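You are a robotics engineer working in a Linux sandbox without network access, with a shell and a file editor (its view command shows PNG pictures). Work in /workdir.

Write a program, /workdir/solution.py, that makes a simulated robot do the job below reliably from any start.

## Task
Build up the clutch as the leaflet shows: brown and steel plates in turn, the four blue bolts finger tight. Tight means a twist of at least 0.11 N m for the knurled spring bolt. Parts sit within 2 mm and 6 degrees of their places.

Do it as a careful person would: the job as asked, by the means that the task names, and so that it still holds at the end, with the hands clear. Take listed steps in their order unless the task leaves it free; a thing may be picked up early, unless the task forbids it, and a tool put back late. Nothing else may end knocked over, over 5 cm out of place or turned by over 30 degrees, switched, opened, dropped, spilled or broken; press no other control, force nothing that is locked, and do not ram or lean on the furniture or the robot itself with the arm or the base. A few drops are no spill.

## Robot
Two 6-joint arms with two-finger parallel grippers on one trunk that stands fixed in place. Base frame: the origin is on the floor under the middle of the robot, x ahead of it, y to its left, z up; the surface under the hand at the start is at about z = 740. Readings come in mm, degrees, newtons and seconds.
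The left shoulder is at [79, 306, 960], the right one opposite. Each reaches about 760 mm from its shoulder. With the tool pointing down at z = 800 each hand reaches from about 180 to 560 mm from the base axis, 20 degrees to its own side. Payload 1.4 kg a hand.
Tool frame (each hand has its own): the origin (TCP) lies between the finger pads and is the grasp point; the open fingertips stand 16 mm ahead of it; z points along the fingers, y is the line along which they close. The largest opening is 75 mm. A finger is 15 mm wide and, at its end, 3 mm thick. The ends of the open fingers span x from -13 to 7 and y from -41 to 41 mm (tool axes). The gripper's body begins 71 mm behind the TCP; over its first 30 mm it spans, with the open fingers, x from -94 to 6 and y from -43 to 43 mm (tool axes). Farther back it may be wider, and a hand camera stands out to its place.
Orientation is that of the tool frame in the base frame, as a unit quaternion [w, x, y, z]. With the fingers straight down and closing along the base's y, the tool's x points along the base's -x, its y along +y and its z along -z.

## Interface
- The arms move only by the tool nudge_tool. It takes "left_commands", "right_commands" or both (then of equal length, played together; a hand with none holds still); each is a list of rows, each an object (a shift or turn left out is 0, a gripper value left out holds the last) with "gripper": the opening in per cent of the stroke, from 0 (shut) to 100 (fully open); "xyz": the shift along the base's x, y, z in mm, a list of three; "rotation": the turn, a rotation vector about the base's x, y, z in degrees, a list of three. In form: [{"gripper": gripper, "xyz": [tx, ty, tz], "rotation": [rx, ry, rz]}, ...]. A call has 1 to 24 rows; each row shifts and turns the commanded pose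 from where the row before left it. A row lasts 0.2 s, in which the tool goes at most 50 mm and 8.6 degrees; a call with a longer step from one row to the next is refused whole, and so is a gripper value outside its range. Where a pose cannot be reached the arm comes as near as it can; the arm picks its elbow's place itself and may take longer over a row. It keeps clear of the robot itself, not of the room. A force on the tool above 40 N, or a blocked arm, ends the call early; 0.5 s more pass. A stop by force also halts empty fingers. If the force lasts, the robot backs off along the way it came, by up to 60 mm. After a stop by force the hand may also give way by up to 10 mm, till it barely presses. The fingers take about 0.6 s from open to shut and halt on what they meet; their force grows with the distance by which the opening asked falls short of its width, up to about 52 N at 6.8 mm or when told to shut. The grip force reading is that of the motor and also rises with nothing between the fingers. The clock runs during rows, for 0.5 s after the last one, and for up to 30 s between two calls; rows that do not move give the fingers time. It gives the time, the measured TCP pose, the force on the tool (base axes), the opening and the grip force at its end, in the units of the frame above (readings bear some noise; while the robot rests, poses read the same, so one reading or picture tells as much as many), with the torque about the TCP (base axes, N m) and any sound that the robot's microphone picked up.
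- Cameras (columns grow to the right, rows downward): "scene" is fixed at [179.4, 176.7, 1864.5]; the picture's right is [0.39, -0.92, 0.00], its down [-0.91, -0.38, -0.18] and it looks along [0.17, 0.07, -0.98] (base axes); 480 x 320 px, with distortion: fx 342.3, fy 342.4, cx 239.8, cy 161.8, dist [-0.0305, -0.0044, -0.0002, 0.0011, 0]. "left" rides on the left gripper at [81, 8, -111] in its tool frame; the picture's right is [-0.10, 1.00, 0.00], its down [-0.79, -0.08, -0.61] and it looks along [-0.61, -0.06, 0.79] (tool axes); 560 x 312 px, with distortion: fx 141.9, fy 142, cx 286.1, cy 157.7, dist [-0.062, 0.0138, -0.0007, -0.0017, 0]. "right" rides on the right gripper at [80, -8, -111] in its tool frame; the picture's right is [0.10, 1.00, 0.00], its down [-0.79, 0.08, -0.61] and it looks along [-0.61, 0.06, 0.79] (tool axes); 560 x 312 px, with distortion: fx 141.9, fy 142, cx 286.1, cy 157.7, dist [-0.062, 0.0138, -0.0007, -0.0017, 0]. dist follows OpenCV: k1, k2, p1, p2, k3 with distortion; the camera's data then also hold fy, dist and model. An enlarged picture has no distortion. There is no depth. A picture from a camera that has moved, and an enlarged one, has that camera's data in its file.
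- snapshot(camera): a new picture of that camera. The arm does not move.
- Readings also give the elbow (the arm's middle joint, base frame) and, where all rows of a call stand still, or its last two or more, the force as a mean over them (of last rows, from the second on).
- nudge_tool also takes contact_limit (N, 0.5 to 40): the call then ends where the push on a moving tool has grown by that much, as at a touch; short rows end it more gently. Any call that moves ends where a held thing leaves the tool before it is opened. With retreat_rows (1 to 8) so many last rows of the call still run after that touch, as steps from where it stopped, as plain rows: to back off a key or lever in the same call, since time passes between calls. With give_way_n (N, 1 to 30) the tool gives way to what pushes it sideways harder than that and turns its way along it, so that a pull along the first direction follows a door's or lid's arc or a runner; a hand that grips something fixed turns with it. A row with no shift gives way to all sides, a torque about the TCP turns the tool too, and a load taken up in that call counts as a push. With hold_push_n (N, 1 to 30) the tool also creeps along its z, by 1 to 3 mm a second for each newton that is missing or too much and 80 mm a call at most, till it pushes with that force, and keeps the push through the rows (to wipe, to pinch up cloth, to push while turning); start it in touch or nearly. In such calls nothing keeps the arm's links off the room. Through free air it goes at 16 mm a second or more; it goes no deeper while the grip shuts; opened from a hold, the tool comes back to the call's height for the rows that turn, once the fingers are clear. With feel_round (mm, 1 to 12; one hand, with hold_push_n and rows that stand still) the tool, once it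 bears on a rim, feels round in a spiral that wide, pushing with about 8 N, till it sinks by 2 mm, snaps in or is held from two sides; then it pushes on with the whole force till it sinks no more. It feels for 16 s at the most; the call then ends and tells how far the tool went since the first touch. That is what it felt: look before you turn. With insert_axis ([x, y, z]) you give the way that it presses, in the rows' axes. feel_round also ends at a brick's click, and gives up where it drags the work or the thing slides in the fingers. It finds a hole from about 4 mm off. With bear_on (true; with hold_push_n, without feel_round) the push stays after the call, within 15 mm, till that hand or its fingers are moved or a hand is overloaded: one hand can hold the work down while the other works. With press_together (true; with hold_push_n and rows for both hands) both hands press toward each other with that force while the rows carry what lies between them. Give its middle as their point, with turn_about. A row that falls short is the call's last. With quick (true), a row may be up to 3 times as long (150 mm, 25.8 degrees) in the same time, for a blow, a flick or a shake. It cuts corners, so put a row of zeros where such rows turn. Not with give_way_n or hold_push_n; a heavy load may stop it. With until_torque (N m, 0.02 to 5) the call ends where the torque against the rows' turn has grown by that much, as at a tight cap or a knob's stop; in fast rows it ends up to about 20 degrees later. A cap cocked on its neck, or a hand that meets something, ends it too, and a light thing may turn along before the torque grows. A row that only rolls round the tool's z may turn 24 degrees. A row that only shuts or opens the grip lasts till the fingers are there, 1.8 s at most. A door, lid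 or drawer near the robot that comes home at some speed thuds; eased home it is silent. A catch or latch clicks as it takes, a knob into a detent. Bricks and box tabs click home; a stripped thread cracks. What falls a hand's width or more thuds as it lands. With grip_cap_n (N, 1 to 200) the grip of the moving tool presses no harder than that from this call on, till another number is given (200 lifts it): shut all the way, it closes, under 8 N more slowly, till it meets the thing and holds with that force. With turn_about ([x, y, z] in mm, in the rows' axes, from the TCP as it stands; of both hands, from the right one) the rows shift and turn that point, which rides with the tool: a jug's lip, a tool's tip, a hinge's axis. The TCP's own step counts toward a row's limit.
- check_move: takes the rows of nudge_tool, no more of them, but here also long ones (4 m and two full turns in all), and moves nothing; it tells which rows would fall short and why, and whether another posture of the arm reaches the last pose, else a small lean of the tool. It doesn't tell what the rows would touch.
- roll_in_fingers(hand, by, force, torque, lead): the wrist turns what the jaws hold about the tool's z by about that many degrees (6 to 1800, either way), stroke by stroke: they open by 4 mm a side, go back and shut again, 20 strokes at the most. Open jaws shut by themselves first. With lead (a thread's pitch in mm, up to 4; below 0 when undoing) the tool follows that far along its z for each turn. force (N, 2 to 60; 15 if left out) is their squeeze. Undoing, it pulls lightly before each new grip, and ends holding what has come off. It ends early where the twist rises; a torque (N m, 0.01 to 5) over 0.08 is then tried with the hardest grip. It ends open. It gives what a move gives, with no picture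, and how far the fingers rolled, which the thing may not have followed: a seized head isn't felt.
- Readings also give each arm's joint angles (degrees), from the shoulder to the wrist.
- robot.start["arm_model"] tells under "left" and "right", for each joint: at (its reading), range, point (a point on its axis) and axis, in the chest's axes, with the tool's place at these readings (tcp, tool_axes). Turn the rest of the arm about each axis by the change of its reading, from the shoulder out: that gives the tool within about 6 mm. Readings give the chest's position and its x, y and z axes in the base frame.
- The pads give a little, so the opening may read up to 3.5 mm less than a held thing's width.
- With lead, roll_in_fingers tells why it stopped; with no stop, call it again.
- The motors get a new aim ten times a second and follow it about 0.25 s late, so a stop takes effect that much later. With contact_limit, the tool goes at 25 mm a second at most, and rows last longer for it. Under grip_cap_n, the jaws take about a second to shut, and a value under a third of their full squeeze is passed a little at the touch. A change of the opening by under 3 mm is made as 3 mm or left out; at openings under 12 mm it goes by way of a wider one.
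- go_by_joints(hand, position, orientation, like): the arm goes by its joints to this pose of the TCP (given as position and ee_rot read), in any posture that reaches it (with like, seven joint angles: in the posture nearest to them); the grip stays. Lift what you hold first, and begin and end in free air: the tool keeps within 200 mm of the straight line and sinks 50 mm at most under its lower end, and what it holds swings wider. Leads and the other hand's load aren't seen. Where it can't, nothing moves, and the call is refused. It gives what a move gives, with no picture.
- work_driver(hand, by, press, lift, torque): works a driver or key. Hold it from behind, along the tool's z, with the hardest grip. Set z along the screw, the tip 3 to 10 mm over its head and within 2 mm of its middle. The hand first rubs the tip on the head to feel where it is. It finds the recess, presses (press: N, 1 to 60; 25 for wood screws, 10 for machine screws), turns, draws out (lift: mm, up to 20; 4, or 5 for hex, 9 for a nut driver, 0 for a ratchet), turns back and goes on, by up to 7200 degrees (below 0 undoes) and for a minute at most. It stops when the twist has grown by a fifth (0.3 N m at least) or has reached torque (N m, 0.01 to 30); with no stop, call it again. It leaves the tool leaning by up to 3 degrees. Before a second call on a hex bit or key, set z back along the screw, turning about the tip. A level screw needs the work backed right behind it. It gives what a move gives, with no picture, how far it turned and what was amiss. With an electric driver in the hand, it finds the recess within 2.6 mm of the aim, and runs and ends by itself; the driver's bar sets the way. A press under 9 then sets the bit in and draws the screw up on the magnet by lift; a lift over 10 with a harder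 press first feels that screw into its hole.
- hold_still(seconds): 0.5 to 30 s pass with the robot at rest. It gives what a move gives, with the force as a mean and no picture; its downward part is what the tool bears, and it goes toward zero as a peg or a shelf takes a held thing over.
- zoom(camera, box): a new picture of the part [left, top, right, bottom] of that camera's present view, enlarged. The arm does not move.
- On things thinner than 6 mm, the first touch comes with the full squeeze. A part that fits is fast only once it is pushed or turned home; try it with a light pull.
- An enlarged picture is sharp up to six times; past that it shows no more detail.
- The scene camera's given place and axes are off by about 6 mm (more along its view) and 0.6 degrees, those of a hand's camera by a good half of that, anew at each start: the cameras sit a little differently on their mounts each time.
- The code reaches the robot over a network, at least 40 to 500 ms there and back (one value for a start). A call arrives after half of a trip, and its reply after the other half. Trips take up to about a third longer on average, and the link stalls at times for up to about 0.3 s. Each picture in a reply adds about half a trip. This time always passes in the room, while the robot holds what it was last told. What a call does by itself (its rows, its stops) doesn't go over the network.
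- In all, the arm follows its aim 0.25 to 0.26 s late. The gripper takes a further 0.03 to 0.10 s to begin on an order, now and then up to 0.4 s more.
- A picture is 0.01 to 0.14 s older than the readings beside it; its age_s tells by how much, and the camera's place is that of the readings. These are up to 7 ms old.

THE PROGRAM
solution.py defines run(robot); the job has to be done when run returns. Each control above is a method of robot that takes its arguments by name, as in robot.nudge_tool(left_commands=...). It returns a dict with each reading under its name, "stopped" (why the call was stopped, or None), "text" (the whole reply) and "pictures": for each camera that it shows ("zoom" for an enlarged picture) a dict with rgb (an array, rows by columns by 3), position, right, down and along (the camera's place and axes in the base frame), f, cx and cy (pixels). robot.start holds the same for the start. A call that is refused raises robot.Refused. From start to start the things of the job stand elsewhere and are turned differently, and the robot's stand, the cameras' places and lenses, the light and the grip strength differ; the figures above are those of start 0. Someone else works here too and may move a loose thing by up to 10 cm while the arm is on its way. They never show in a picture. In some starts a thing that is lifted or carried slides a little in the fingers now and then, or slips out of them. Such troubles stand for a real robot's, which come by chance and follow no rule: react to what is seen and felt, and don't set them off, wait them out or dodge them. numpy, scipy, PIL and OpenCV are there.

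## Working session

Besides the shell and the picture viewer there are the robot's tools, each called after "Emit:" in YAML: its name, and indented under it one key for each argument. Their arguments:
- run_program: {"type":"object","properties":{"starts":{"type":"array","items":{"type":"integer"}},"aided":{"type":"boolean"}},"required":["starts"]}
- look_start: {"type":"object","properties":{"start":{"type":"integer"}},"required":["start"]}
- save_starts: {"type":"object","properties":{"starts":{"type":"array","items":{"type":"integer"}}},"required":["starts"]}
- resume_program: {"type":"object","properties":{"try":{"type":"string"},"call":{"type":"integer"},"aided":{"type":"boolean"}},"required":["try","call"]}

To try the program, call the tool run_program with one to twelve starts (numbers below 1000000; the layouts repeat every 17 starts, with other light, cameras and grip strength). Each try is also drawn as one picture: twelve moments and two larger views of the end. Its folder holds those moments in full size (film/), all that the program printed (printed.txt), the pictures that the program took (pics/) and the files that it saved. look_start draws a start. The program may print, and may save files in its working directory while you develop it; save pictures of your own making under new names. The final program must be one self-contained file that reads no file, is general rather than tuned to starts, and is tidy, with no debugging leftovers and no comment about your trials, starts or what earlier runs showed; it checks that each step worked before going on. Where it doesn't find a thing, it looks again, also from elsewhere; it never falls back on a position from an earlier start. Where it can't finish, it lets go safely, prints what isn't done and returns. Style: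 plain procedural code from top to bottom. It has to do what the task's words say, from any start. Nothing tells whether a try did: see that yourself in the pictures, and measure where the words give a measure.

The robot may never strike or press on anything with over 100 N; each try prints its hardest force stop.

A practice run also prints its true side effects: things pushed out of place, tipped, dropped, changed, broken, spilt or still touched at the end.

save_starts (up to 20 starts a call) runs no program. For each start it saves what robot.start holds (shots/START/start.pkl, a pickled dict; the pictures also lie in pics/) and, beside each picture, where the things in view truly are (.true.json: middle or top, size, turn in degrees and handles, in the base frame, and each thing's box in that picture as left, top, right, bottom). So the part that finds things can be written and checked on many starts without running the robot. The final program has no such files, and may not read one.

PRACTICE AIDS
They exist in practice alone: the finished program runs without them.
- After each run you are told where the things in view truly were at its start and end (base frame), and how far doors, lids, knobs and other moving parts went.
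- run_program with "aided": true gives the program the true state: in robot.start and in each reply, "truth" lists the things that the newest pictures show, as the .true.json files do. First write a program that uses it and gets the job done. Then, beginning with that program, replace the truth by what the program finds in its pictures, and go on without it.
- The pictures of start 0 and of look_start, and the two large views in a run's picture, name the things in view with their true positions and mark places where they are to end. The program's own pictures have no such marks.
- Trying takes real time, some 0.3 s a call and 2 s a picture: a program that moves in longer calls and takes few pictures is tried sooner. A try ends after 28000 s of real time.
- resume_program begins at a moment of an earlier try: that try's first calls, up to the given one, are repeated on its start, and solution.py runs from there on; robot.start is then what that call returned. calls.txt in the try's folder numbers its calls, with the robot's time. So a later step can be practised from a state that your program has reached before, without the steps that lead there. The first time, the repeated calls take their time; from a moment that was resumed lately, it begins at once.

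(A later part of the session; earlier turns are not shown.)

```bash
cd /workdir; cat src/c_arm* src/d_shapes* src/e_motion*
```

```text
# ---------------------------------------------------------------- the arm's kinematics

SIDE = {"left": 1.0, "right": -1.0}
BUILDER, HELPER = "left", "right"
TCP = np.array([44.1, 0.0, 166.5])
FOREARM = np.hypot(245.0, 60.0)


def shoulder(hand):
    return np.array([60.0, 300.0 * SIDE[hand], 960.4])


def forward(hand, q):
    s = SIDE[hand]
    R = rot(2, -s * q[0])
    p = shoulder(hand) + R @ [20.0, 0, 0]
    for angle, link in zip(q[1:4], ([0, 0, 264.0], [-60.0, 0, 245.0], [0, 0, 74.2])):
        R = R @ rot(1, angle)
        p = p + R @ link
    R = R @ rot(0, -s * (q[4] - 90)) @ rot(2, -s * q[5])
    return frame(p + R @ TCP, R)


def inverse(hand, T):
    """Joint angles for a tool pose, or None beyond the arm's length."""
    s = SIDE[hand]
    wrist = T[:3, 3] - T[:3, :3] @ TCP - shoulder(hand)
    heading = np.degrees(np.arctan2(wrist[1], wrist[0]))
    R = rot(2, -heading) @ T[:3, :3]
    pitch = np.degrees(np.arctan2(R[0, 2], R[2, 2])) % 360
    swing = np.degrees(np.arcsin(np.clip(-R[1, 2], -1, 1)))
    roll = np.degrees(np.arctan2(R[1, 0], R[1, 1]))
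    x, _, z = rot(2, -heading) @ wrist - rot(1, pitch) @ [0, 0, 74.2] - [20.0, 0, 0]
    cosine = (x * x + z * z - 264.0 ** 2 - FOREARM ** 2) / (2 * 264.0 * FOREARM)
    if abs(cosine) > 1:
        return None
    bend = np.arccos(cosine)
    upper = np.degrees(np.arctan2(x, z) - np.arctan2(FOREARM * np.sin(bend), 264.0 + FOREARM * np.cos(bend)))
    elbow = np.degrees(bend + np.arctan2(60.0, 245.0))
    return np.array([-s * heading, upper, elbow, pitch - upper - elbow, 90 - s * swing, -s * roll])


# ---------------------------------------------------------------- the parts' shapes (mm)
# A part's frame has z along its axis and its origin at its lowest point; a bolt's is under its head.

TABLE = 740.0
POSTS = [polar(27.0, a)[:2] for a in (45, 135, 225, 315)]
POST_TOP, HUB_TOP, RIM_TOP, NUT_TOP = 66.0, 50.1, 54.0, 36.0

RIM_HALF = np.vstack([line([65.6, 1, RIM_TOP], [64.11, 14.1, RIM_TOP], LIGHT), line([63.85, 15.09, RIM_TOP], [61.9, 14.65, RIM_TOP], LIGHT, 0.65),
                      line([61.87, 13.6, RIM_TOP], [63.24, 1, RIM_TOP], LIGHT)])
BASKET_RIM = repeated(np.vstack([RIM_HALF, RIM_HALF * [1, -1, 1, -1, 1, -1, 1, 1, 1]]), 8, 22.5)
BASKET_HUB = np.vstack([arc(40.0, HUB_TOP, -LIGHT), repeated(arc(43.65, HUB_TOP, LIGHT, start=11, end=19), 12)])
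BASKET_SOLIDS = [((0, 0), 63, 65.5, 10, RIM_TOP), ((0, 0), 40, 43.5, 20, HUB_TOP), ((0, 0), 0, 11.5, 20, NUT_TOP)]
BASKET_SOLIDS += [(centre, 0, 5, 20, POST_TOP - 0.6) for centre in POSTS]
BROWN_PLATE = np.vstack([
    repeated(np.vstack([arc(59.3, 3, BROWN, start=2, end=13, step=4), arc(47.56, 3, -BROWN, start=2, end=13, step=4),
                        line([48, 0.86, 3], [57, 0.86, 3], BROWN, 4.5), line([57, -0.86, 3], [48, -0.86, 3], BROWN, 4.5)]), 24),
    repeated(np.vstack([line([65, -5, 3], [65, 5, 3], PALE), line([60, -6, 3], [64.3, -6, 3], PALE, 0.8),
                        line([64.3, 6, 3], [60, 6, 3], PALE, 0.8)]), 8)])
STEEL_PLATE = np.vstack([
    arc(59, 2, LIGHT, step=2),
    repeated(np.vstack([arc(45.87, 2, -LIGHT, start=6, end=24), line([43.27, 2.4, 2], [43.27, -2.4, 2], LIGHT),
                        line([43.4, -3.13, 2], [45.2, -3.13, 2], LIGHT, 0.6), line([45.2, 3.13, 2], [43.4, 3.13, 2], LIGHT, 0.6)]), 12)])


def moved(edges, T):
    return np.c_[apply(T, edges[:, :3]), edges[:, 3:6] @ T[:3, :3].T, edges[:, 6:]]


def placed(shape, T, eye):
    """Edge samples of a shape that stands at T."""
    return moved(shape(apply(inv(T), eye)), T)


def post_top(eye, centre):
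    return np.vstack([far_arc(3.02, 65.52, -LIGHT, eye, centre, step=0.8), near_arc(3.17, POST_TOP, -LIGHT, eye, centre, 40, 0.8),
                      far_arc(4.8, POST_TOP, LIGHT, eye, centre, 40, 0.8), near_arc(5.03, 65.6, LIGHT, eye, centre, 90)])


def basket_shape(eye, solids=BASKET_SOLIDS):
    """What shows of the basket with these solids in it."""
    edges = np.vstack([BASKET_RIM, BASKET_HUB] + [post_top(eye, centre) for centre in POSTS])
    return edges[~behind_solids(edges[:, :3], eye, solids)]


def brown_shape(eye):
    return BROWN_PLATE


def rough_brown_shape(eye):
    return np.vstack([arc(59.6, 3, BROWN, step=3), arc(47.3, 3, -BROWN, step=3)])


def steel_shape(eye):
    return STEEL_PLATE


def red_shape(eye):
    edges = np.vstack([far_arc(58, 20, RED, eye, half=95, step=2), near_arc(58, 20, LIGHT, eye, half=70, step=2),
                       repeated(arc(9.38, 20, -LIGHT, (27, 0)), 4, 45)])
    edges = edges[~behind_tube(edges[:, :3], eye, 13, 20, 35)]
    return np.vstack([edges, arc(6.66, 33.8, -LIGHT, step=1), near_arc(11.9, 33.8, LIGHT, eye),
                      far_arc(11.9, 33.8, ANY, eye), flanks(11.9, 21, 33, ANY, eye)])


def rod_shape(eye):
    return np.vstack([arc(3.12, 36, LIGHT, step=0.5), flanks(4.0, 1.5, 34, ANY, eye, step=0.7), near_arc(4.0, 0.9, ANY, eye, step=0.4)])


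def standing_rod_shape(eye):
    return np.vstack([arc(3.12, 36, LIGHT, step=0.5), flanks(4.0, 16, 34, NOT_GREEN, eye, step=0.7), near_arc(7.71, 13.6, LIGHT, eye),
                      flanks(7.84, 1, 11, -LIGHT, eye), near_arc(7.84, 0.25, -LIGHT, eye, half=80)])


def pusher_shape(eye, against=ANY):
    flange = np.vstack([far_arc(12.77, 8.91, against, eye), near_arc(12.77, 6.34, against, eye, half=85), near_arc(12.57, 8.91, LIGHT, eye, half=60)])
    foot = np.vstack([near_arc(8.39, 0.17, against, eye, half=85, step=0.7), flanks(8.39, 0.8, 5, against, eye, step=0.7)])
    return np.vstack([flange[~behind_tube(flange[:, :3], eye, 6.8, 9, 21.5)], foot[~behind_tube(foot[:, :3], eye, 13.6, 6.4, 9.2)],
                      near_arc(4.31, 20.97, LIGHT, eye, half=110, step=0.7), near_arc(5.72, 19.4, LIGHT, eye, step=0.7),
                      flanks(5.72, 10, 18.5, -LIGHT, eye, step=0.7), near_arc(5.72, 8.94, -LIGHT, eye, half=80, step=0.7)])


def standing_pusher_shape(eye):
    return pusher_shape(eye, NOT_GREEN)


def ring_shape(eye, top, on_tray):
    """A small flat ring.  From low down only its face stands out, without the chamfers."""
    if eye[2] < 0.55 * np.hypot(*eye[:2]):
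        face = [arc(12.62, top, WARM, step=1), near_arc(6.7, top, -WARM, eye, half=90)]
        return np.vstack(face + [flanks(13, 0.3, top - 0.3, NOT_GREEN, eye, step=0.12)] * on_tray)
    if on_tray:
        return np.vstack([far_arc(12.97, top - 0.2, NOT_GREEN, eye), near_arc(12.97, 0.3, NOT_GREEN, eye, half=85),
                          near_arc(6.35, top - 0.2, -NOT_GREEN, eye, half=85)])
    return np.vstack([far_arc(12.77, top + 0.1, WARM, eye), near_arc(12.77, top - 0.2, WARM, eye, half=85), near_arc(6.45, top, -WARM, eye, half=85)])


def bearing_shape(eye):
    return ring_shape(eye, 2.0, False)


def washer_shape(eye):
    return ring_shape(eye, 1.5, False)


def lying_washer_shape(eye):
    return ring_shape(eye, 1.5, True)


def spring_shape(eye):
    """Both edges of the lit side of the wire, where no nearer coil covers them."""
    turns = np.arange(0.5, 252) / 36
    angle = 2 * np.pi * turns
    wire = np.c_[7.21 * np.cos(angle), 7.21 * np.sin(angle), np.interp(turns, [0, 1, 6, 7], [1.73, 4.27, 27.32, 29.6])]
    tangent = np.c_[-np.sin(angle), np.cos(angle), np.full(len(angle), 0.09)]
    distance = np.linalg.norm(wire - eye, axis=1)
    sight = (wire - eye) / distance[:, None]
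    across = np.cross(sight, tangent)
    size = np.linalg.norm(across, axis=1)
    nearer_coil = (np.abs(angle[:, None] - angle) > 1.2) & (distance < distance[:, None])
    edges = []
    for side in (1, -1):
        outward = side * across / size[:, None]
        beside = wire + outward - eye
        beside /= np.linalg.norm(beside, axis=1)[:, None]
        gap = np.sqrt(np.maximum(0, 1 - (beside @ sight.T) ** 2)) * distance
        clear = ~((gap < 1.4) & nearer_coil).any(1) & (size > 0.5)
        edge = wire + (0.63 + 0.46 * outward[:, 2:] - 0.25 * outward[:, 2:] ** 2) * outward
        edges.append(np.c_[edge, side * tangent, np.tile(LIGHT, (len(wire), 1))][clear])
    return np.vstack(edges)


def bolt_shape(eye):
    return np.vstack([near_arc(8.89, 10.8, LIGHT, eye, half=80), far_arc(9.19, 10.8, BLUE, eye, half=60),
                      near_arc(9.83, -0.1, BLUE, eye, half=80), flanks(9.83, 1.5, 9.5, BLUE, eye, step=0.7)])


def tray_outline(half_length, half_width, low, high, colour, eye):
    """A tray with rounded corners: its foot on the sides that face the eye, its rim on the others."""
    sides = []
    for k, (a, b) in enumerate([(half_length, half_width), (half_width, half_length)] * 2):
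        side = np.vstack([line([a, 12.8 - b, 0], [a, b - 12.8, 0], colour, 2.0), arc(12.8, 0, colour, (a - 12.8, b - 12.8), 0, 90, 2.0)])
        sides.append(moved(side, flat(0, 0, 0, 90 * k)))
    edges = np.vstack(sides)
    edges[:, 2] = np.where(((eye - edges[:, :3])[:, :2] * np.c_[edges[:, 4], -edges[:, 3]]).sum(1) > 0, low, high)
    return edges


def green_tray_shape(eye):
    return tray_outline(69.8, 109.6, 2.07, 11.13, GREEN, eye)


def near_tray_shape(eye):
    """Faint colour weights keep the shading inside the tray from counting as its outline."""
    return tray_outline(69.8, 109.6, 2.07, 11.13, 0.35 * GREEN, eye)


FINGER_END = 16.0
FINGER_DEPTHS = [-71.0, -28.0, -12.0, 0.0, 16.0]
FINGER_THICKNESS = [26.0, 13.8, 7.3, 5.4, 2.4]
FINGER_BACK = [-70.0, -38.0, -26.0, -16.0, -5.5]
FINGER_FRONT = 6.5


def finger_shape(opening):
    """Outline of the open fingers as their own camera sees it, in the tool frame."""
    y = opening / 2
    one = np.vstack([line((6.3, y + 0.8, 16), (6.3, y + 1.6, 16), LIGHT, 0.12), line((6.92, y + 2.56, 14.5), (6.46, y + 5.4, 0), LIGHT, 0.9),
                     line((6.85, y + 7.34, -12), (7.06, y + 13.84, -28), LIGHT, 1.0), line((-27.3, y, -14), (-18.5, y, 0), LIGHT, 1.4)])
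    return np.vstack([one, one * [1, -1, 1, -1, 1, -1, 1, 1, 1]])


def in_fingers(points, opening, margin=0.0):
    """Which points of the tool frame lie inside a finger."""
    x, beyond, z = points[..., 0], np.abs(points[..., 1]) - opening / 2, points[..., 2]
    return ((z < FINGER_END + margin) & (beyond > -margin) & (beyond < np.interp(z, FINGER_DEPTHS, FINGER_THICKNESS) + margin)
            & (x < FINGER_FRONT + margin) & (x > np.interp(z, FINGER_DEPTHS, FINGER_BACK) - margin))


# ---------------------------------------------------------------- the parts and how they are held
# rest: its height over the table as it is laid out; sure: how much of its outline has to show; width: between the
# fingers; gap: more opening on the way in; offset: of the grip from the axis; tip and touch: heights of the fingertips
# and of the pads' contact; headings: (first, step) of the hand against the part; period: of its turn in the basket;
# loose: how far it may shift as it is gripped; mouth: its height in the basket where it first meets its guide; need: how
# far below that it is surely guided; extra: how much farther it is lowered.

def kind_of(shape, solids, rest, **more):
    solids = [((0, 0), *solid) for solid in solids]
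    return {"shape": shape, "rough": shape, "solids": solids, "rest": rest, "radius": max(solid[2] for solid in solids), "sure": 0.7,
            "low": min(solid[3] for solid in solids), "top": max(solid[4] for solid in solids), "period": 0, "yaws": (0,), **more}


def part_of(shape, solids, rest, width, tip, touch, mouth, need, **more):
    return {"bare": shape, "width": width, "tip": tip, "touch": touch, "mouth": mouth, "need": need, "gap": 14.0, "offset": 0.0,
            "headings": (0, 5), "loose": 1.0, "pitch": 3.0, "extra": 0.0, "tolerance": 0.9, **kind_of(shape, solids, rest, **more)}


KINDS = {
    "basket": kind_of(basket_shape, [(0, 80, 0, 13), (0, 66, 13, 66)], 0.0, period=90, yaws=range(0, 90, 6)),
    "green tray": kind_of(green_tray_shape, [(0, 126, 0, 12)], 0.0, period=180, yaws=range(-18, 19, 6), sure=0.6),
    "brown plate": part_of(brown_shape, [(47.5, 60, 0, 3)], 11.0, 17.5, -1.5, 1.5, 54.0, -1.0, radius=65, offset=56.25,
                           headings=(0, 45), period=45, yaws=range(0, 45, 5), tolerance=1.3, rough=rough_brown_shape),
    "steel plate": part_of(steel_shape, [(45, 59, 0, 2)], 11.0, 13.1, -1.8, 1.0, 52.0, -3.0, offset=52.4,
                           headings=(15, 30), period=30, yaws=range(0, 30, 5), tolerance=1.3),
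    "push rod": part_of(standing_rod_shape, [(0, 4, 0, 36)], 4.0, 8.0, 20.0, 28.0, NUT_TOP, 4.0, loose=0.3, extra=3.0, bare=rod_shape),
    "pusher": part_of(standing_pusher_shape, [(0, 8.4, 0, 6.3), (0, 12.8, 6.3, 8.9), (0, 5.7, 8.9, 21)], 4.0, 11.5, 11.5, 16.0, 42.0, 2.5,
                      gap=24.0, loose=0.6, extra=2.0, bare=pusher_shape, sure=0.75),
    "needle bearing": part_of(bearing_shape, [(6.4, 12.8, 0, 2.2)], 11.0, 25.6, -2.8, 1.0, 57.5, 3.0,
                              gap=11.0, extra=3.0, sure=0.86, brass=True, loose=0.7),
    "washer": part_of(lying_washer_shape, [(6.4, 12.8, 0, 1.5)], 11.0, 25.6, -2.8, 0.7, 57.5, 3.0,
                      gap=11.0, extra=2.0, sure=0.88, brass=False, bare=washer_shape, rough=washer_shape, loose=0.7),
    "pressure plate": part_of(red_shape, [(0, 58, 12, 20), (0, 38, 0, 12), (0, 12, 20, 33.8)], 4.0, 23.8, 23.0, 28.5, POST_TOP, 25.0,
                              gap=16.0, period=90, yaws=range(0, 90, 10), extra=3.0),
    "spring": part_of(spring_shape, [(0, 8.3, 0, 30.5)], 2.0, 16.5, 18.0, 25.0, POST_TOP, 13.0, yaws=range(0, 360, 60), loose=0.6, sure=0.66),
    "bolt": part_of(bolt_shape, [(0, 3, -13, 0), (0, 9.9, 0, 10.8)], 18.4, 19.7, 1.5, 6.0, 79.0, 3.2, loose=0.5, pitch=1.0),
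}
SMALL_PARTS = ["push rod", "pusher", "needle bearing", "washer", "spring", "bolt"]

# The leaflet's steps: the part, its spot in the basket and its height there.  Springs and bolts go in crosswise.
MIDDLE = np.zeros(2)
CROSSWISE = [POSTS[k] for k in (0, 2, 1, 3)]
BOLT_LOOSE, BOLT_TIGHT = 72.6, 66.0
STEPS = [(("brown plate", "steel plate")[k % 2], MIDDLE, 29.8 + 4.6 * (k // 2) + 2.7 * (k % 2)) for k in range(7)]
STEPS += [("push rod", MIDDLE, 6.0), ("pusher", MIDDLE, 37.0), ("needle bearing", MIDDLE, 45.7), ("washer", MIDDLE, 47.9)]
STEPS += [("pressure plate", MIDDLE, 35.0)] + [("spring", post, 37.0) for post in CROSSWISE] + [("bolt", post, BOLT_TIGHT) for post in CROSSWISE]


# ---------------------------------------------------------------- moving the arms
# Poses are in the frame of the readings.  That frame is off by millimetres and degrees, so each goal
# comes from a fresh picture and each move is made relative to where the hand reads now.

SIDE_STEP = np.array([0.9, 0.0, -0.8, 0.8, 1.5, 2.0])
REVERSAL = np.array([0.0, -0.8, 0.0, 1.0, 0.0, 0.0])
JOINT_LOW = np.array([-140.0, -80.0, 36.0, -82.0, 10.0, -110.0])
JOINT_HIGH = np.array([165.0, 110.0, 168.0, 82.0, 170.0, 110.0])
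STROKE = 75.0
STILL = {"xyz": [0, 0, 0]}
CARRY_HEIGHT = TABLE + 100.0


def camera_pose(picture):
    axes = np.array([picture["right"], picture["down"], picture["along"]], float).T
    return frame(picture["position"], Rotation.from_matrix(axes).as_matrix())


def take_reading(bot, reply):
    bot["reply"] = reply
    for hand in SIDE:
        w, x, y, z = reply[hand + "_ee_rot"]
        bot["pose"][hand] = frame(reply[hand + "_position"], Rotation.from_quat([x, y, z, w]).as_matrix())
        bot["opening"][hand] = reply[hand + "_opening"]


def connect(robot):
    """What the program knows.  Places are noted as the scene camera sees them; each hand sees them a little shifted."""
    pictures = robot.start["pictures"]
    bot = {"robot": robot, "lens": pictures, "pose": {"scene": camera_pose(pictures["scene"])}, "opening": {}, "held": dict.fromkeys(SIDE),
           "places": {name: [] for name in KINDS}, "shift": dict.fromkeys(pictures, np.eye(4)), "solids": list(BASKET_SOLIDS),
           "last shift": {}, "mistaken": [], "steps": list(STEPS), "fallen": None, "rails": None}
    take_reading(bot, robot.start)
    bot["given mount"] = {camera: inv(pose) @ camera_pose(pictures[camera]) for camera, pose in bot["pose"].items()}
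    bot["mount"] = dict(bot["given mount"])
    return bot


def tool_rotation(yaw, lean):
    """Fingers down and leaning toward `yaw`, closing level across it."""
    return rot(2, yaw) @ rot(1, -lean) @ np.diag([-1.0, 1.0, -1.0])


def heading_of(T):
    return np.degrees(np.arctan2(-T[0, 1], T[1, 1]))


def raised(T, height, up=(0, 0, 1)):
    return frame(height * np.asarray(up, float)) @ T


def joint_margin(hand, T):
    q = inverse(hand, T)
    return -90.0 if q is None else float(np.minimum(q - JOINT_LOW, JOINT_HIGH - q).min())


def difference(start, end):
    """Shift and rotation vector, in base axes, from one pose to another."""
    return end[:3, 3] - start[:3, 3], Rotation.from_matrix(end[:3, :3] @ start[:3, :3].T).as_rotvec(degrees=True)


def between(start, end, step=36.0):
    """Evenly spaced poses after the start, up to the end."""
    shift, turn = difference(start, end)
    count = int(max(1, np.ceil(np.linalg.norm(shift) / step), np.ceil(np.linalg.norm(turn) / 8.0)))
    return [frame(start[:3, 3] + shift * k / count, exp6(np.r_[0, 0, 0, turn * k / count])[:3, :3] @ start[:3, :3])
            for k in range(1, count + 1)]


def row_from(start, end):
    shift, turn = difference(start, end)
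    return {"xyz": [round(float(v), 3) for v in shift], "rotation": [round(float(v), 4) for v in turn]}


def send(bot, hand, rows):
    """Plays rows.  A stop, or a part that is gone from the fingers, ends the attempt."""
    for first in range(0, len(rows), 24):
        take_reading(bot, bot["robot"].nudge_tool(**{hand + "_commands": rows[first:first + 24]}))
        held, stopped = bot["held"][hand], bot["reply"]["stopped"]
        if held and (bot["opening"][hand] < held["part"]["width"] - 6 or "left the tool" in str(stopped)):
            bot["held"][hand] = None
            bot["fallen"] = (held["name"], apply(inv(bot["shift"][hand]) @ bot["pose"][hand], held["pose"][:3, 3]))
            raise RuntimeError(f"the {held['name']} slipped out of the fingers")
        if stopped:
            raise RuntimeError(f"the {hand} arm stopped: {stopped}")


def grip_row(opening):
    return {"gripper": float(np.clip(100 * opening / STROKE, 0, 100))}


def rows_through(start, legs):
    poses = [start]
    for pose, step in legs:
        poses += between(poses[-1], pose, step)
    return [row_from(*pair) for pair in zip(poses, poses[1:])]


def move(bot, hand, legs, opening=None, rest=1, origin=None):
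    """Goes through legs of (pose, mm per row).  A hand that presses on something is short of its aim: `origin` then
    tells where it was last sent."""
    rows = rows_through(bot["pose"][hand] if origin is None else origin, legs) + [STILL] * rest
    if opening is not None:
        rows[0] = {**rows[0], **grip_row(opening)}
    send(bot, hand, rows)
    if np.linalg.norm((bot["pose"][hand] - legs[-1][0])[:3, 3]) > 30:
        raise RuntimeError(f"the {hand} arm fell short of its goal")


def joints_turned(hand, T, turns):
    q = inverse(hand, T)
    return T if q is None else forward(hand, q + turns)


def way_down(hand, goal, height, up=(0, 0, 1)):
    """Legs that always bring each joint to the goal from the same side, so that its friction and play repeat."""
    top = raised(goal, height, up)
    return [(joints_turned(hand, top, SIDE_STEP), 36), (top, 5), (raised(goal, 4, up), 6), (goal, 2)]


def lift(bot, hand, height, up=(0, 0, 1), origin=None):
    """Straight up, with a lead for the joints that have to reverse against their friction."""
    here = bot["pose"][hand]
    lead = joints_turned(hand, here, REVERSAL)
    move(bot, hand, [(lead, 36), (raised(lead, 16, up), 4), (raised(here, height, up), 12)], origin=origin, rest=2)


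def cruise(hand, start, end):
    """Legs along the straight line, kept away from the arm's own base."""
    nearest = min(290.0, *[np.linalg.norm(T[:2, 3] - shoulder(hand)[:2]) for T in (start, end)])
    legs = []
    for T in between(start, end, 40):
        out = np.r_[T[:2, 3] - shoulder(hand)[:2], 0]
        legs.append((frame(out * max(0.0, nearest / np.linalg.norm(out) - 1)) @ T, 48))
    return legs


def travel(bot, hand, goal, opening=None):
    """Up to carrying height, across, and down to the goal."""
    here, held = bot["pose"][hand], bot["held"][hand]
    height = CARRY_HEIGHT + FINGER_END + (held["part"]["tip"] - held["part"]["low"] if held else 0)
    start, end = [raised(T, max(0.0, height - T[2, 3])) for T in (here, raised(goal, 12))]
    legs = [(start, 36)] + cruise(hand, start, end) if np.linalg.norm((goal - here)[:2, 3]) > 25 else []
    move(bot, hand, legs + way_down(hand, goal, 12), opening, rest=2)


def park(bot, hand):
    """Takes the hand out to its own side, clear of the work and of the other arm."""
    goal = frame(shoulder(hand) + polar(290, 80 * SIDE[hand], -30), tool_rotation(80 * SIDE[hand], 0))
    if np.linalg.norm((goal - bot["pose"][hand])[:3, 3]) > 40:
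        travel(bot, hand, goal)
```

```bash
cd /workdir; cat src/f_look* src/g_find*
```

```text
# ---------------------------------------------------------------- taking pictures

def outline(T, radius, low, high):
    """Points round an upright cylinder at T."""
    return apply(T, [polar(radius, a, z) for a in range(0, 360, 30) for z in (low, high)])


def covering(bot, camera, with_held=True, with_basket=True, others=()):
    """A test that tells which points are behind the camera's own fingers, what they hold, the basket or other things."""
    tool, held = bot["pose"][camera], bot["held"].get(camera)
    eye = (tool @ bot["mount"][camera])[:3, 3]
    opening = max(bot["opening"].get(camera, 0), held["part"]["width"] if held else 0)
    things = [(T, KINDS[name]["solids"]) for name, T in others]
    if held and with_held:
        things.append((tool @ held["pose"], held["part"]["solids"]))
    if with_basket:
        things += [(bot["shift"][camera] @ place, bot["solids"]) for place in bot["places"]["basket"]]

    def hidden(points):
        covered = np.zeros(len(points), bool)
        if camera in SIDE:
            start = apply(inv(tool), eye)
            rays = apply(inv(tool), points) - start
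            length = np.linalg.norm(rays, axis=1)[:, None, None]
            along = 65 + np.linspace(0, 1, 30)[None, :, None] * (np.minimum(length - 2, 175) - 65)
            covered = in_fingers(start + along * rays[:, None] / length, opening, 0.7 if with_held else 0.0).any(1)
        for T, solids in things:
            covered |= behind_solids(apply(inv(T), points), apply(inv(T), eye), solids)
        return covered
    return hidden


def pixels_of(bot, camera, points):
    """Where the points lie in the camera's plain picture, and that picture's size."""
    lens = bot["lens"][camera]
    size = np.array(lens["rgb"].shape[1::-1], float)
    seen = apply(inv(bot["pose"][camera] @ bot["mount"][camera]), points)
    seen = np.c_[np.clip(seen[:, :2] / np.maximum(seen[:, 2:], 20), -0.65 * size / lens["f"], 0.65 * size / lens["f"]), np.ones(len(seen))]
    matrix = np.array([[lens["f"], 0, lens["cx"]], [0, lens["fy"], lens["cy"]], [0, 0, 1]], float)
    return cv2.projectPoints(seen, np.zeros(3), np.zeros(3), matrix, np.array(lens["dist"], float))[0].reshape(-1, 2), size


def enlarged(bot, camera, low, high):
    picture = bot["robot"].zoom(camera=camera, box=[int(round(v)) for v in np.r_[low, high]])["pictures"]["zoom"]
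    bot["pose"][camera] = camera_pose(picture) @ inv(bot["given mount"][camera])
    return {"image": picture["rgb"], "f": float(picture["f"]), "centre": np.array([picture["cx"], picture["cy"]], float),
            "camera": bot["pose"][camera] @ bot["mount"][camera], "hidden": covering(bot, camera), "slopes": {}}


def look(bot, camera, points):
    """An enlarged picture that takes in these points."""
    pixels, size = pixels_of(bot, camera, points)
    low, high = pixels.min(0) - 4, pixels.max(0) + 4
    half = size / 2 * np.clip(((high - low) / size).max(), 1 / 6, 0.8)
    middle = np.clip((low + high) / 2, half, size - half)
    view = enlarged(bot, camera, middle - half, middle + half)
    return {**view, "image": softened(view["image"])}


def panorama(bot, camera, points):
    """The sharpest picture of these points, put together from enlarged ones; None if they are out of sight."""
    pixels, size = pixels_of(bot, camera, points)
    fields = np.unique(np.floor(6 * pixels / size), axis=0)
    tiles = [enlarged(bot, camera, field * size / 6, (field + 1) * size / 6) for field in fields if 0 <= field.min() <= field.max() < 6]
    if not tiles:
        return None
    f = np.median([tile["f"] for tile in tiles])
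    corners = np.array([(corner - tile["centre"]) * f / tile["f"] for tile in tiles for corner in (0, size)])
    centre, (width, height) = -corners.min(0), np.ptp(corners, axis=0).astype(int)
    image = np.full((height, width, 3), 90, np.uint8)
    for tile in tiles:
        scale = f / tile["f"]
        cv2.warpAffine(np.ascontiguousarray(tile["image"], np.uint8), np.c_[scale * np.eye(2), centre - scale * tile["centre"]],
                       (width, height), image, cv2.INTER_LINEAR, cv2.BORDER_TRANSPARENT)
    return {**tiles[0], "image": image, "f": f, "centre": centre}


def calibrate_mount(bot, hand):
    """Finds where the camera truly sits on the hand, from the open fingers in its picture."""
    tool, given = bot["pose"][hand], bot["given mount"][hand]
    edges = finger_shape(bot["opening"][hand])
    view = look(bot, hand, apply(tool, edges[:, :3]))
    fits = [fit_edges(view, edges, T, (5, 5, 5, 0.15, 0.15, 0.15), (10, 8, 6, 4, 3, 2, 2), tool)
            for farther in (-0.03, 0.0, 0.03) for _, T in shifted_poses(view, edges, tool @ frame(-farther * given[:3, 3]), 50, 1)]
    T, share = max(fits, key=lambda fit: fit[1], default=(tool, 0.0))
    say('mount', hand, share, log6(inv(given) @ inv(T) @ view["camera"]))
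    if share > 0.45:
        bot["mount"][hand] = inv(T) @ view["camera"]


# ---------------------------------------------------------------- finding things on the table

def spots_round(middle, radius):
    """A grid of points that covers a disc of the table, as far as the arms can work there."""
    steps = np.arange(-radius, radius + 1, 16.0)
    spots = np.array([[x, y, 0] for x in steps for y in steps if np.hypot(x, y) <= radius]) + [middle[0], middle[1], TABLE]
    return spots[(spots[:, 0] > 150) & (spots[:, 0] < 820)]


def cells_of(spots, eye, fineness):
    """Splits the spots till each group looks small from the eye; gives each group's middle and half width."""
    low, high = spots.min(0), spots.max(0)
    middle, half = (low + high) / 2, (high - low).max() / 2 + 8
    if half < max(9.0, fineness * np.linalg.norm(eye - middle)):
        return [(middle, half)]
    side = spots[:, np.argmax(high - low)] < middle[np.argmax(high - low)]
    return cells_of(spots[side], eye, fineness) + cells_of(spots[~side], eye, fineness)


def proposals(view, kind, shift, spots):
    """Poses near the spots where the picture looks like the kind; the likeliest first."""
    eye, big = view["camera"][:3, 3], kind["radius"] > 30
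    detail = 1.0 if big else 0.5
    spots = spots[in_picture(view, project(view, apply(shift, spots)))] + [0, 0, kind["rest"]]
    found = []
    for middle, half in cells_of(spots, apply(inv(shift), eye), 0.065 if big else 0.12) if len(spots) else []:
        patch = close_up(view, apply(shift, middle + [0, 0, kind["top"] / 2]), 1.4 * half + kind["radius"] + kind["top"] / 2 + 12, detail)
        for higher in (-14, 0, 14) if big and np.linalg.norm(eye - middle) < 350 else (0,):
            T = shift @ frame(middle + [0, 0, higher])
            for likeness, pose in shifted_poses(patch, kind["rough"](apply(inv(T), eye)), T, 1.4 * half / detail, 4, 1.5):
                point, origin = apply(inv(T), [pose[:3, 3], eye])
                point = origin + (point - origin) * origin[2] / (origin[2] - point[2])
                if np.abs(point).max() < half + 6 and likeness > 0.08:
                    found.append((likeness, T @ frame(point)))
    poses = []
    for _, T in sorted(found, key=lambda pair: -pair[0]):
        if all(np.linalg.norm((T - other)[:3, 3]) > min(kind["radius"], 22) + 4 for other in poses):
            poses.append(T)
    return poses


def right_metal(view, kind, T):
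    """The bearing and the washer are alike but for the bearing's brass, which glare may hide on its face."""
    if "brass" not in kind:
        return True
    wall = near_arc(13, kind["top"] / 2, ANY, apply(inv(T), view["camera"][:3, 3]))
    points = apply(T, np.vstack([arc(radius, kind["top"], ANY, step=3) for radius in (7, 9.5, 12)] + [wall])[:, :3])
    red, _, blue = sample(view["image"], project(view, points)[None])[0].T
    return kind["brass"] == (np.percentile((red - blue) / (red + blue + 20) * ~view["hidden"](points), 85) > 0.13)


def examine(view, kind, guess):
    """The pose of a kind that may stand near the guess, and the share of its outline that shows there."""
    distance = np.linalg.norm((guess - view["camera"])[:3, 3])
    patch = close_up(view, apply(guess, [0, 0, kind["top"] / 2]), kind["radius"] + kind["top"] / 2 + 14, max(0.3, distance / view["f"]))
    T, share = search(patch, kind["shape"], guess, (8, 8, 5, 1.5, 1.5, 10), 4, kind["yaws"], 0.88)
    shown = edges_in_view(view, T, visible(view, kind["shape"], T))[0]
    whole = len(shown) > 0.4 * len(kind["shape"](apply(inv(T), view["camera"][:3, 3])))
    return T, share if whole and right_metal(patch, kind, T) else 0.0


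def wanted(bot, name):
    """How many of a kind should still stand on the table."""
    return 1 if "width" not in KINDS[name] else sum(step[0] == name for step in bot["steps"])


def find(bot, camera, view, names, spots, sought=None):
    """The things of these kinds that the picture shows near the spots, as (name, pose) in the frame of the readings.
    Of the sought kind a doubtful one is given if there is no sure one, unless a closer look has ruled it out."""
    shift, fits = bot["shift"][camera], []
    for name in names:
        for guess in proposals(view, KINDS[name], shift, spots)[:wanted(bot, name) + 4] if wanted(bot, name) else []:
            built_in = any(np.linalg.norm((shift @ place - guess)[:2, 3]) < 60 for place in bot["places"]["basket"])
            if name == "basket" or not built_in:
                pose, share = examine(view, KINDS[name], guess)
                fits.append((share - KINDS[name]["sure"], name, pose))
    things = []
    for margin, name, pose in sorted(fits, key=lambda fit: -fit[0]):
        count = sum(other == name for other, _ in things)
        alone = all(np.linalg.norm((pose - T)[:2, 3]) > 14 or "green tray" in (name, other) for other, T in things)
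        ruled_out = any(np.linalg.norm((shift @ T - pose)[:2, 3]) < 14 for other, T in bot["mistaken"] if other == name)
        if alone and count < wanted(bot, name) and (margin > 0 or (name == sought and margin > -0.2 and not count and not ruled_out)):
            things.append((name, pose))
    say('  find', camera, {n[:8]: (sum(t[0] == n for t in things), sorted([round(m + KINDS[n]['sure'], 2) for m, o, _ in fits if o == n])[::-1][:wanted(bot, n) + 1]) for n in names if wanted(bot, n)})
    return things


def note(bot, name, place):
    """Keeps a thing's place, in place of an older one near it; the one nearest to the builder comes first."""
    others = [T for T in bot["places"][name] if np.linalg.norm((T - place)[:2, 3]) > max(14, KINDS[name]["radius"])]
    places = (others + [place])[-wanted(bot, name):]
    bot["places"][name] = sorted(places, key=lambda T: np.linalg.norm(T[:3, 3] - shoulder(BUILDER)))


def forget(bot, name, place):
    bot["places"][name] = sorted(bot["places"][name], key=lambda T: np.linalg.norm((T - place)[:2, 3]))[1:]


def survey(bot, camera, names, spots, sought):
    """Notes where the camera finds things of these kinds."""
    view = panorama(bot, camera, apply(bot["shift"][camera], np.vstack([spots, spots + [0, 0, 60]])))
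    for name, pose in find(bot, camera, view, names, spots, sought) if view else []:
        place = inv(bot["shift"][camera]) @ pose
        note(bot, name, flat(*place[:2, 3], TABLE + KINDS[name]["rest"], yaw_of(place)))


def see_landmark(bot, hand, name, radius, more=np.zeros((0, 3))):
    """Looks at the basket or the green tray, to learn how this hand now sees the room.  Gives the picture, or None."""
    if not bot["places"][name]:
        return None
    place = bot["places"][name][0]
    guess = bot["shift"][hand] @ place
    if name == "basket":
        shape, points = lambda eye: basket_shape(eye, bot["solids"]), outline(guess, 62 + radius, 48, 72)
    else:
        shape, points = near_tray_shape, apply(guess, [[x * (70 + radius), y * (110 + radius), 6] for x in (-1, 0, 1) for y in (-1, 0, 1)])
    view = look(bot, hand, np.vstack([points, more]))
    view["hidden"] = covering(bot, hand, with_basket=name != "basket")
    pose, share = search(view, shape, guess, (8, 8, 8, 3, 3, 3), radius, (0,) if radius < 20 else (0, -5, 5), 0.75 if name == "basket" else 0.95)
    shown = in_picture(view, project(view, apply(pose, shape(apply(inv(pose), view["camera"][:3, 3]))[:, :3]))).mean()
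    draw(view, shape, pose, share, name)
    say('   ' + name, share, (log6(inv(guess) @ pose).round(2).tolist(), round(shown, 2)) if radius > 12 or share < 0.6 else '')
    if share < 0.55 or shown < 0.6:
        return None
    bot["shift"][hand] = bot["last shift"][hand, name] = pose @ inv(place)
    return {**view, "hidden": covering(bot, hand)}


def watch_from(bot, hand, point, lower=0.0):
    """Brings the hand's camera to where it looks down on a point of the table."""
    park(bot, HELPER if hand == BUILDER else BUILDER)
    heading = np.clip(bearing_of(point, shoulder(hand)), -45, 45)
    distance = np.linalg.norm(point[:2] - shoulder(hand)[:2])
    lean = np.clip((distance - 330) / 8, 0, 25)
    reach = np.clip(distance - 40 - 1.5 * lean, 300, 510)
    travel(bot, hand, frame(shoulder(hand) + polar(reach, heading, -30 - lower), tool_rotation(heading, lean)), 0)


def survey_table(bot, name):
    """Looks for the large things, with the scene camera and then with the hands, till one of this kind is found."""
    spots = spots_round((480, 0), 800)
    for hand in SIDE:
        park(bot, hand)
    for camera, point in [("scene", None), (BUILDER, (450, 200)), (BUILDER, (400, 520)), (HELPER, (450, -100)), (BUILDER, (550, 50))]:
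        names = [other for other in KINDS if other not in SMALL_PARTS and len(bot["places"][other]) < wanted(bot, other)]
        if camera in SIDE:
            watch_from(bot, camera, np.array(point, float))
            see_landmark(bot, camera, "basket", 45)
        survey(bot, camera, names, spots if point is None else spots_round(point, 330), name if name != "basket" else None)
        if bot["places"][name]:
            return


def survey_tray(bot, name):
    """Looks for the small parts on and round the green tray, from one side after another, till one of this kind is found."""
    middle = locate(bot, "green tray")[:2, 3]
    for hand, aside in [(BUILDER, (0, 0)), (BUILDER, (60, 130)), (BUILDER, (90, -130)), (HELPER, (90, -100)), (BUILDER, (200, 0))]:
        watch_from(bot, hand, middle + aside)
        if not see_landmark(bot, hand, "green tray", 45):
            see_landmark(bot, hand, "basket", 45)
        survey(bot, hand, SMALL_PARTS, spots_round(middle + np.array([40, 0]), 290 if any(aside) else 230), name)
        if bot["places"][name]:
            return


def locate(bot, name):
    """The place of the nearest thing of this kind."""
    if not bot["places"][name]:
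        (survey_tray if name in SMALL_PARTS else survey_table)(bot, name)
    if not bot["places"][name]:
        raise RuntimeError(f"no {name} is to be seen")
    return bot["places"][name][0]
```

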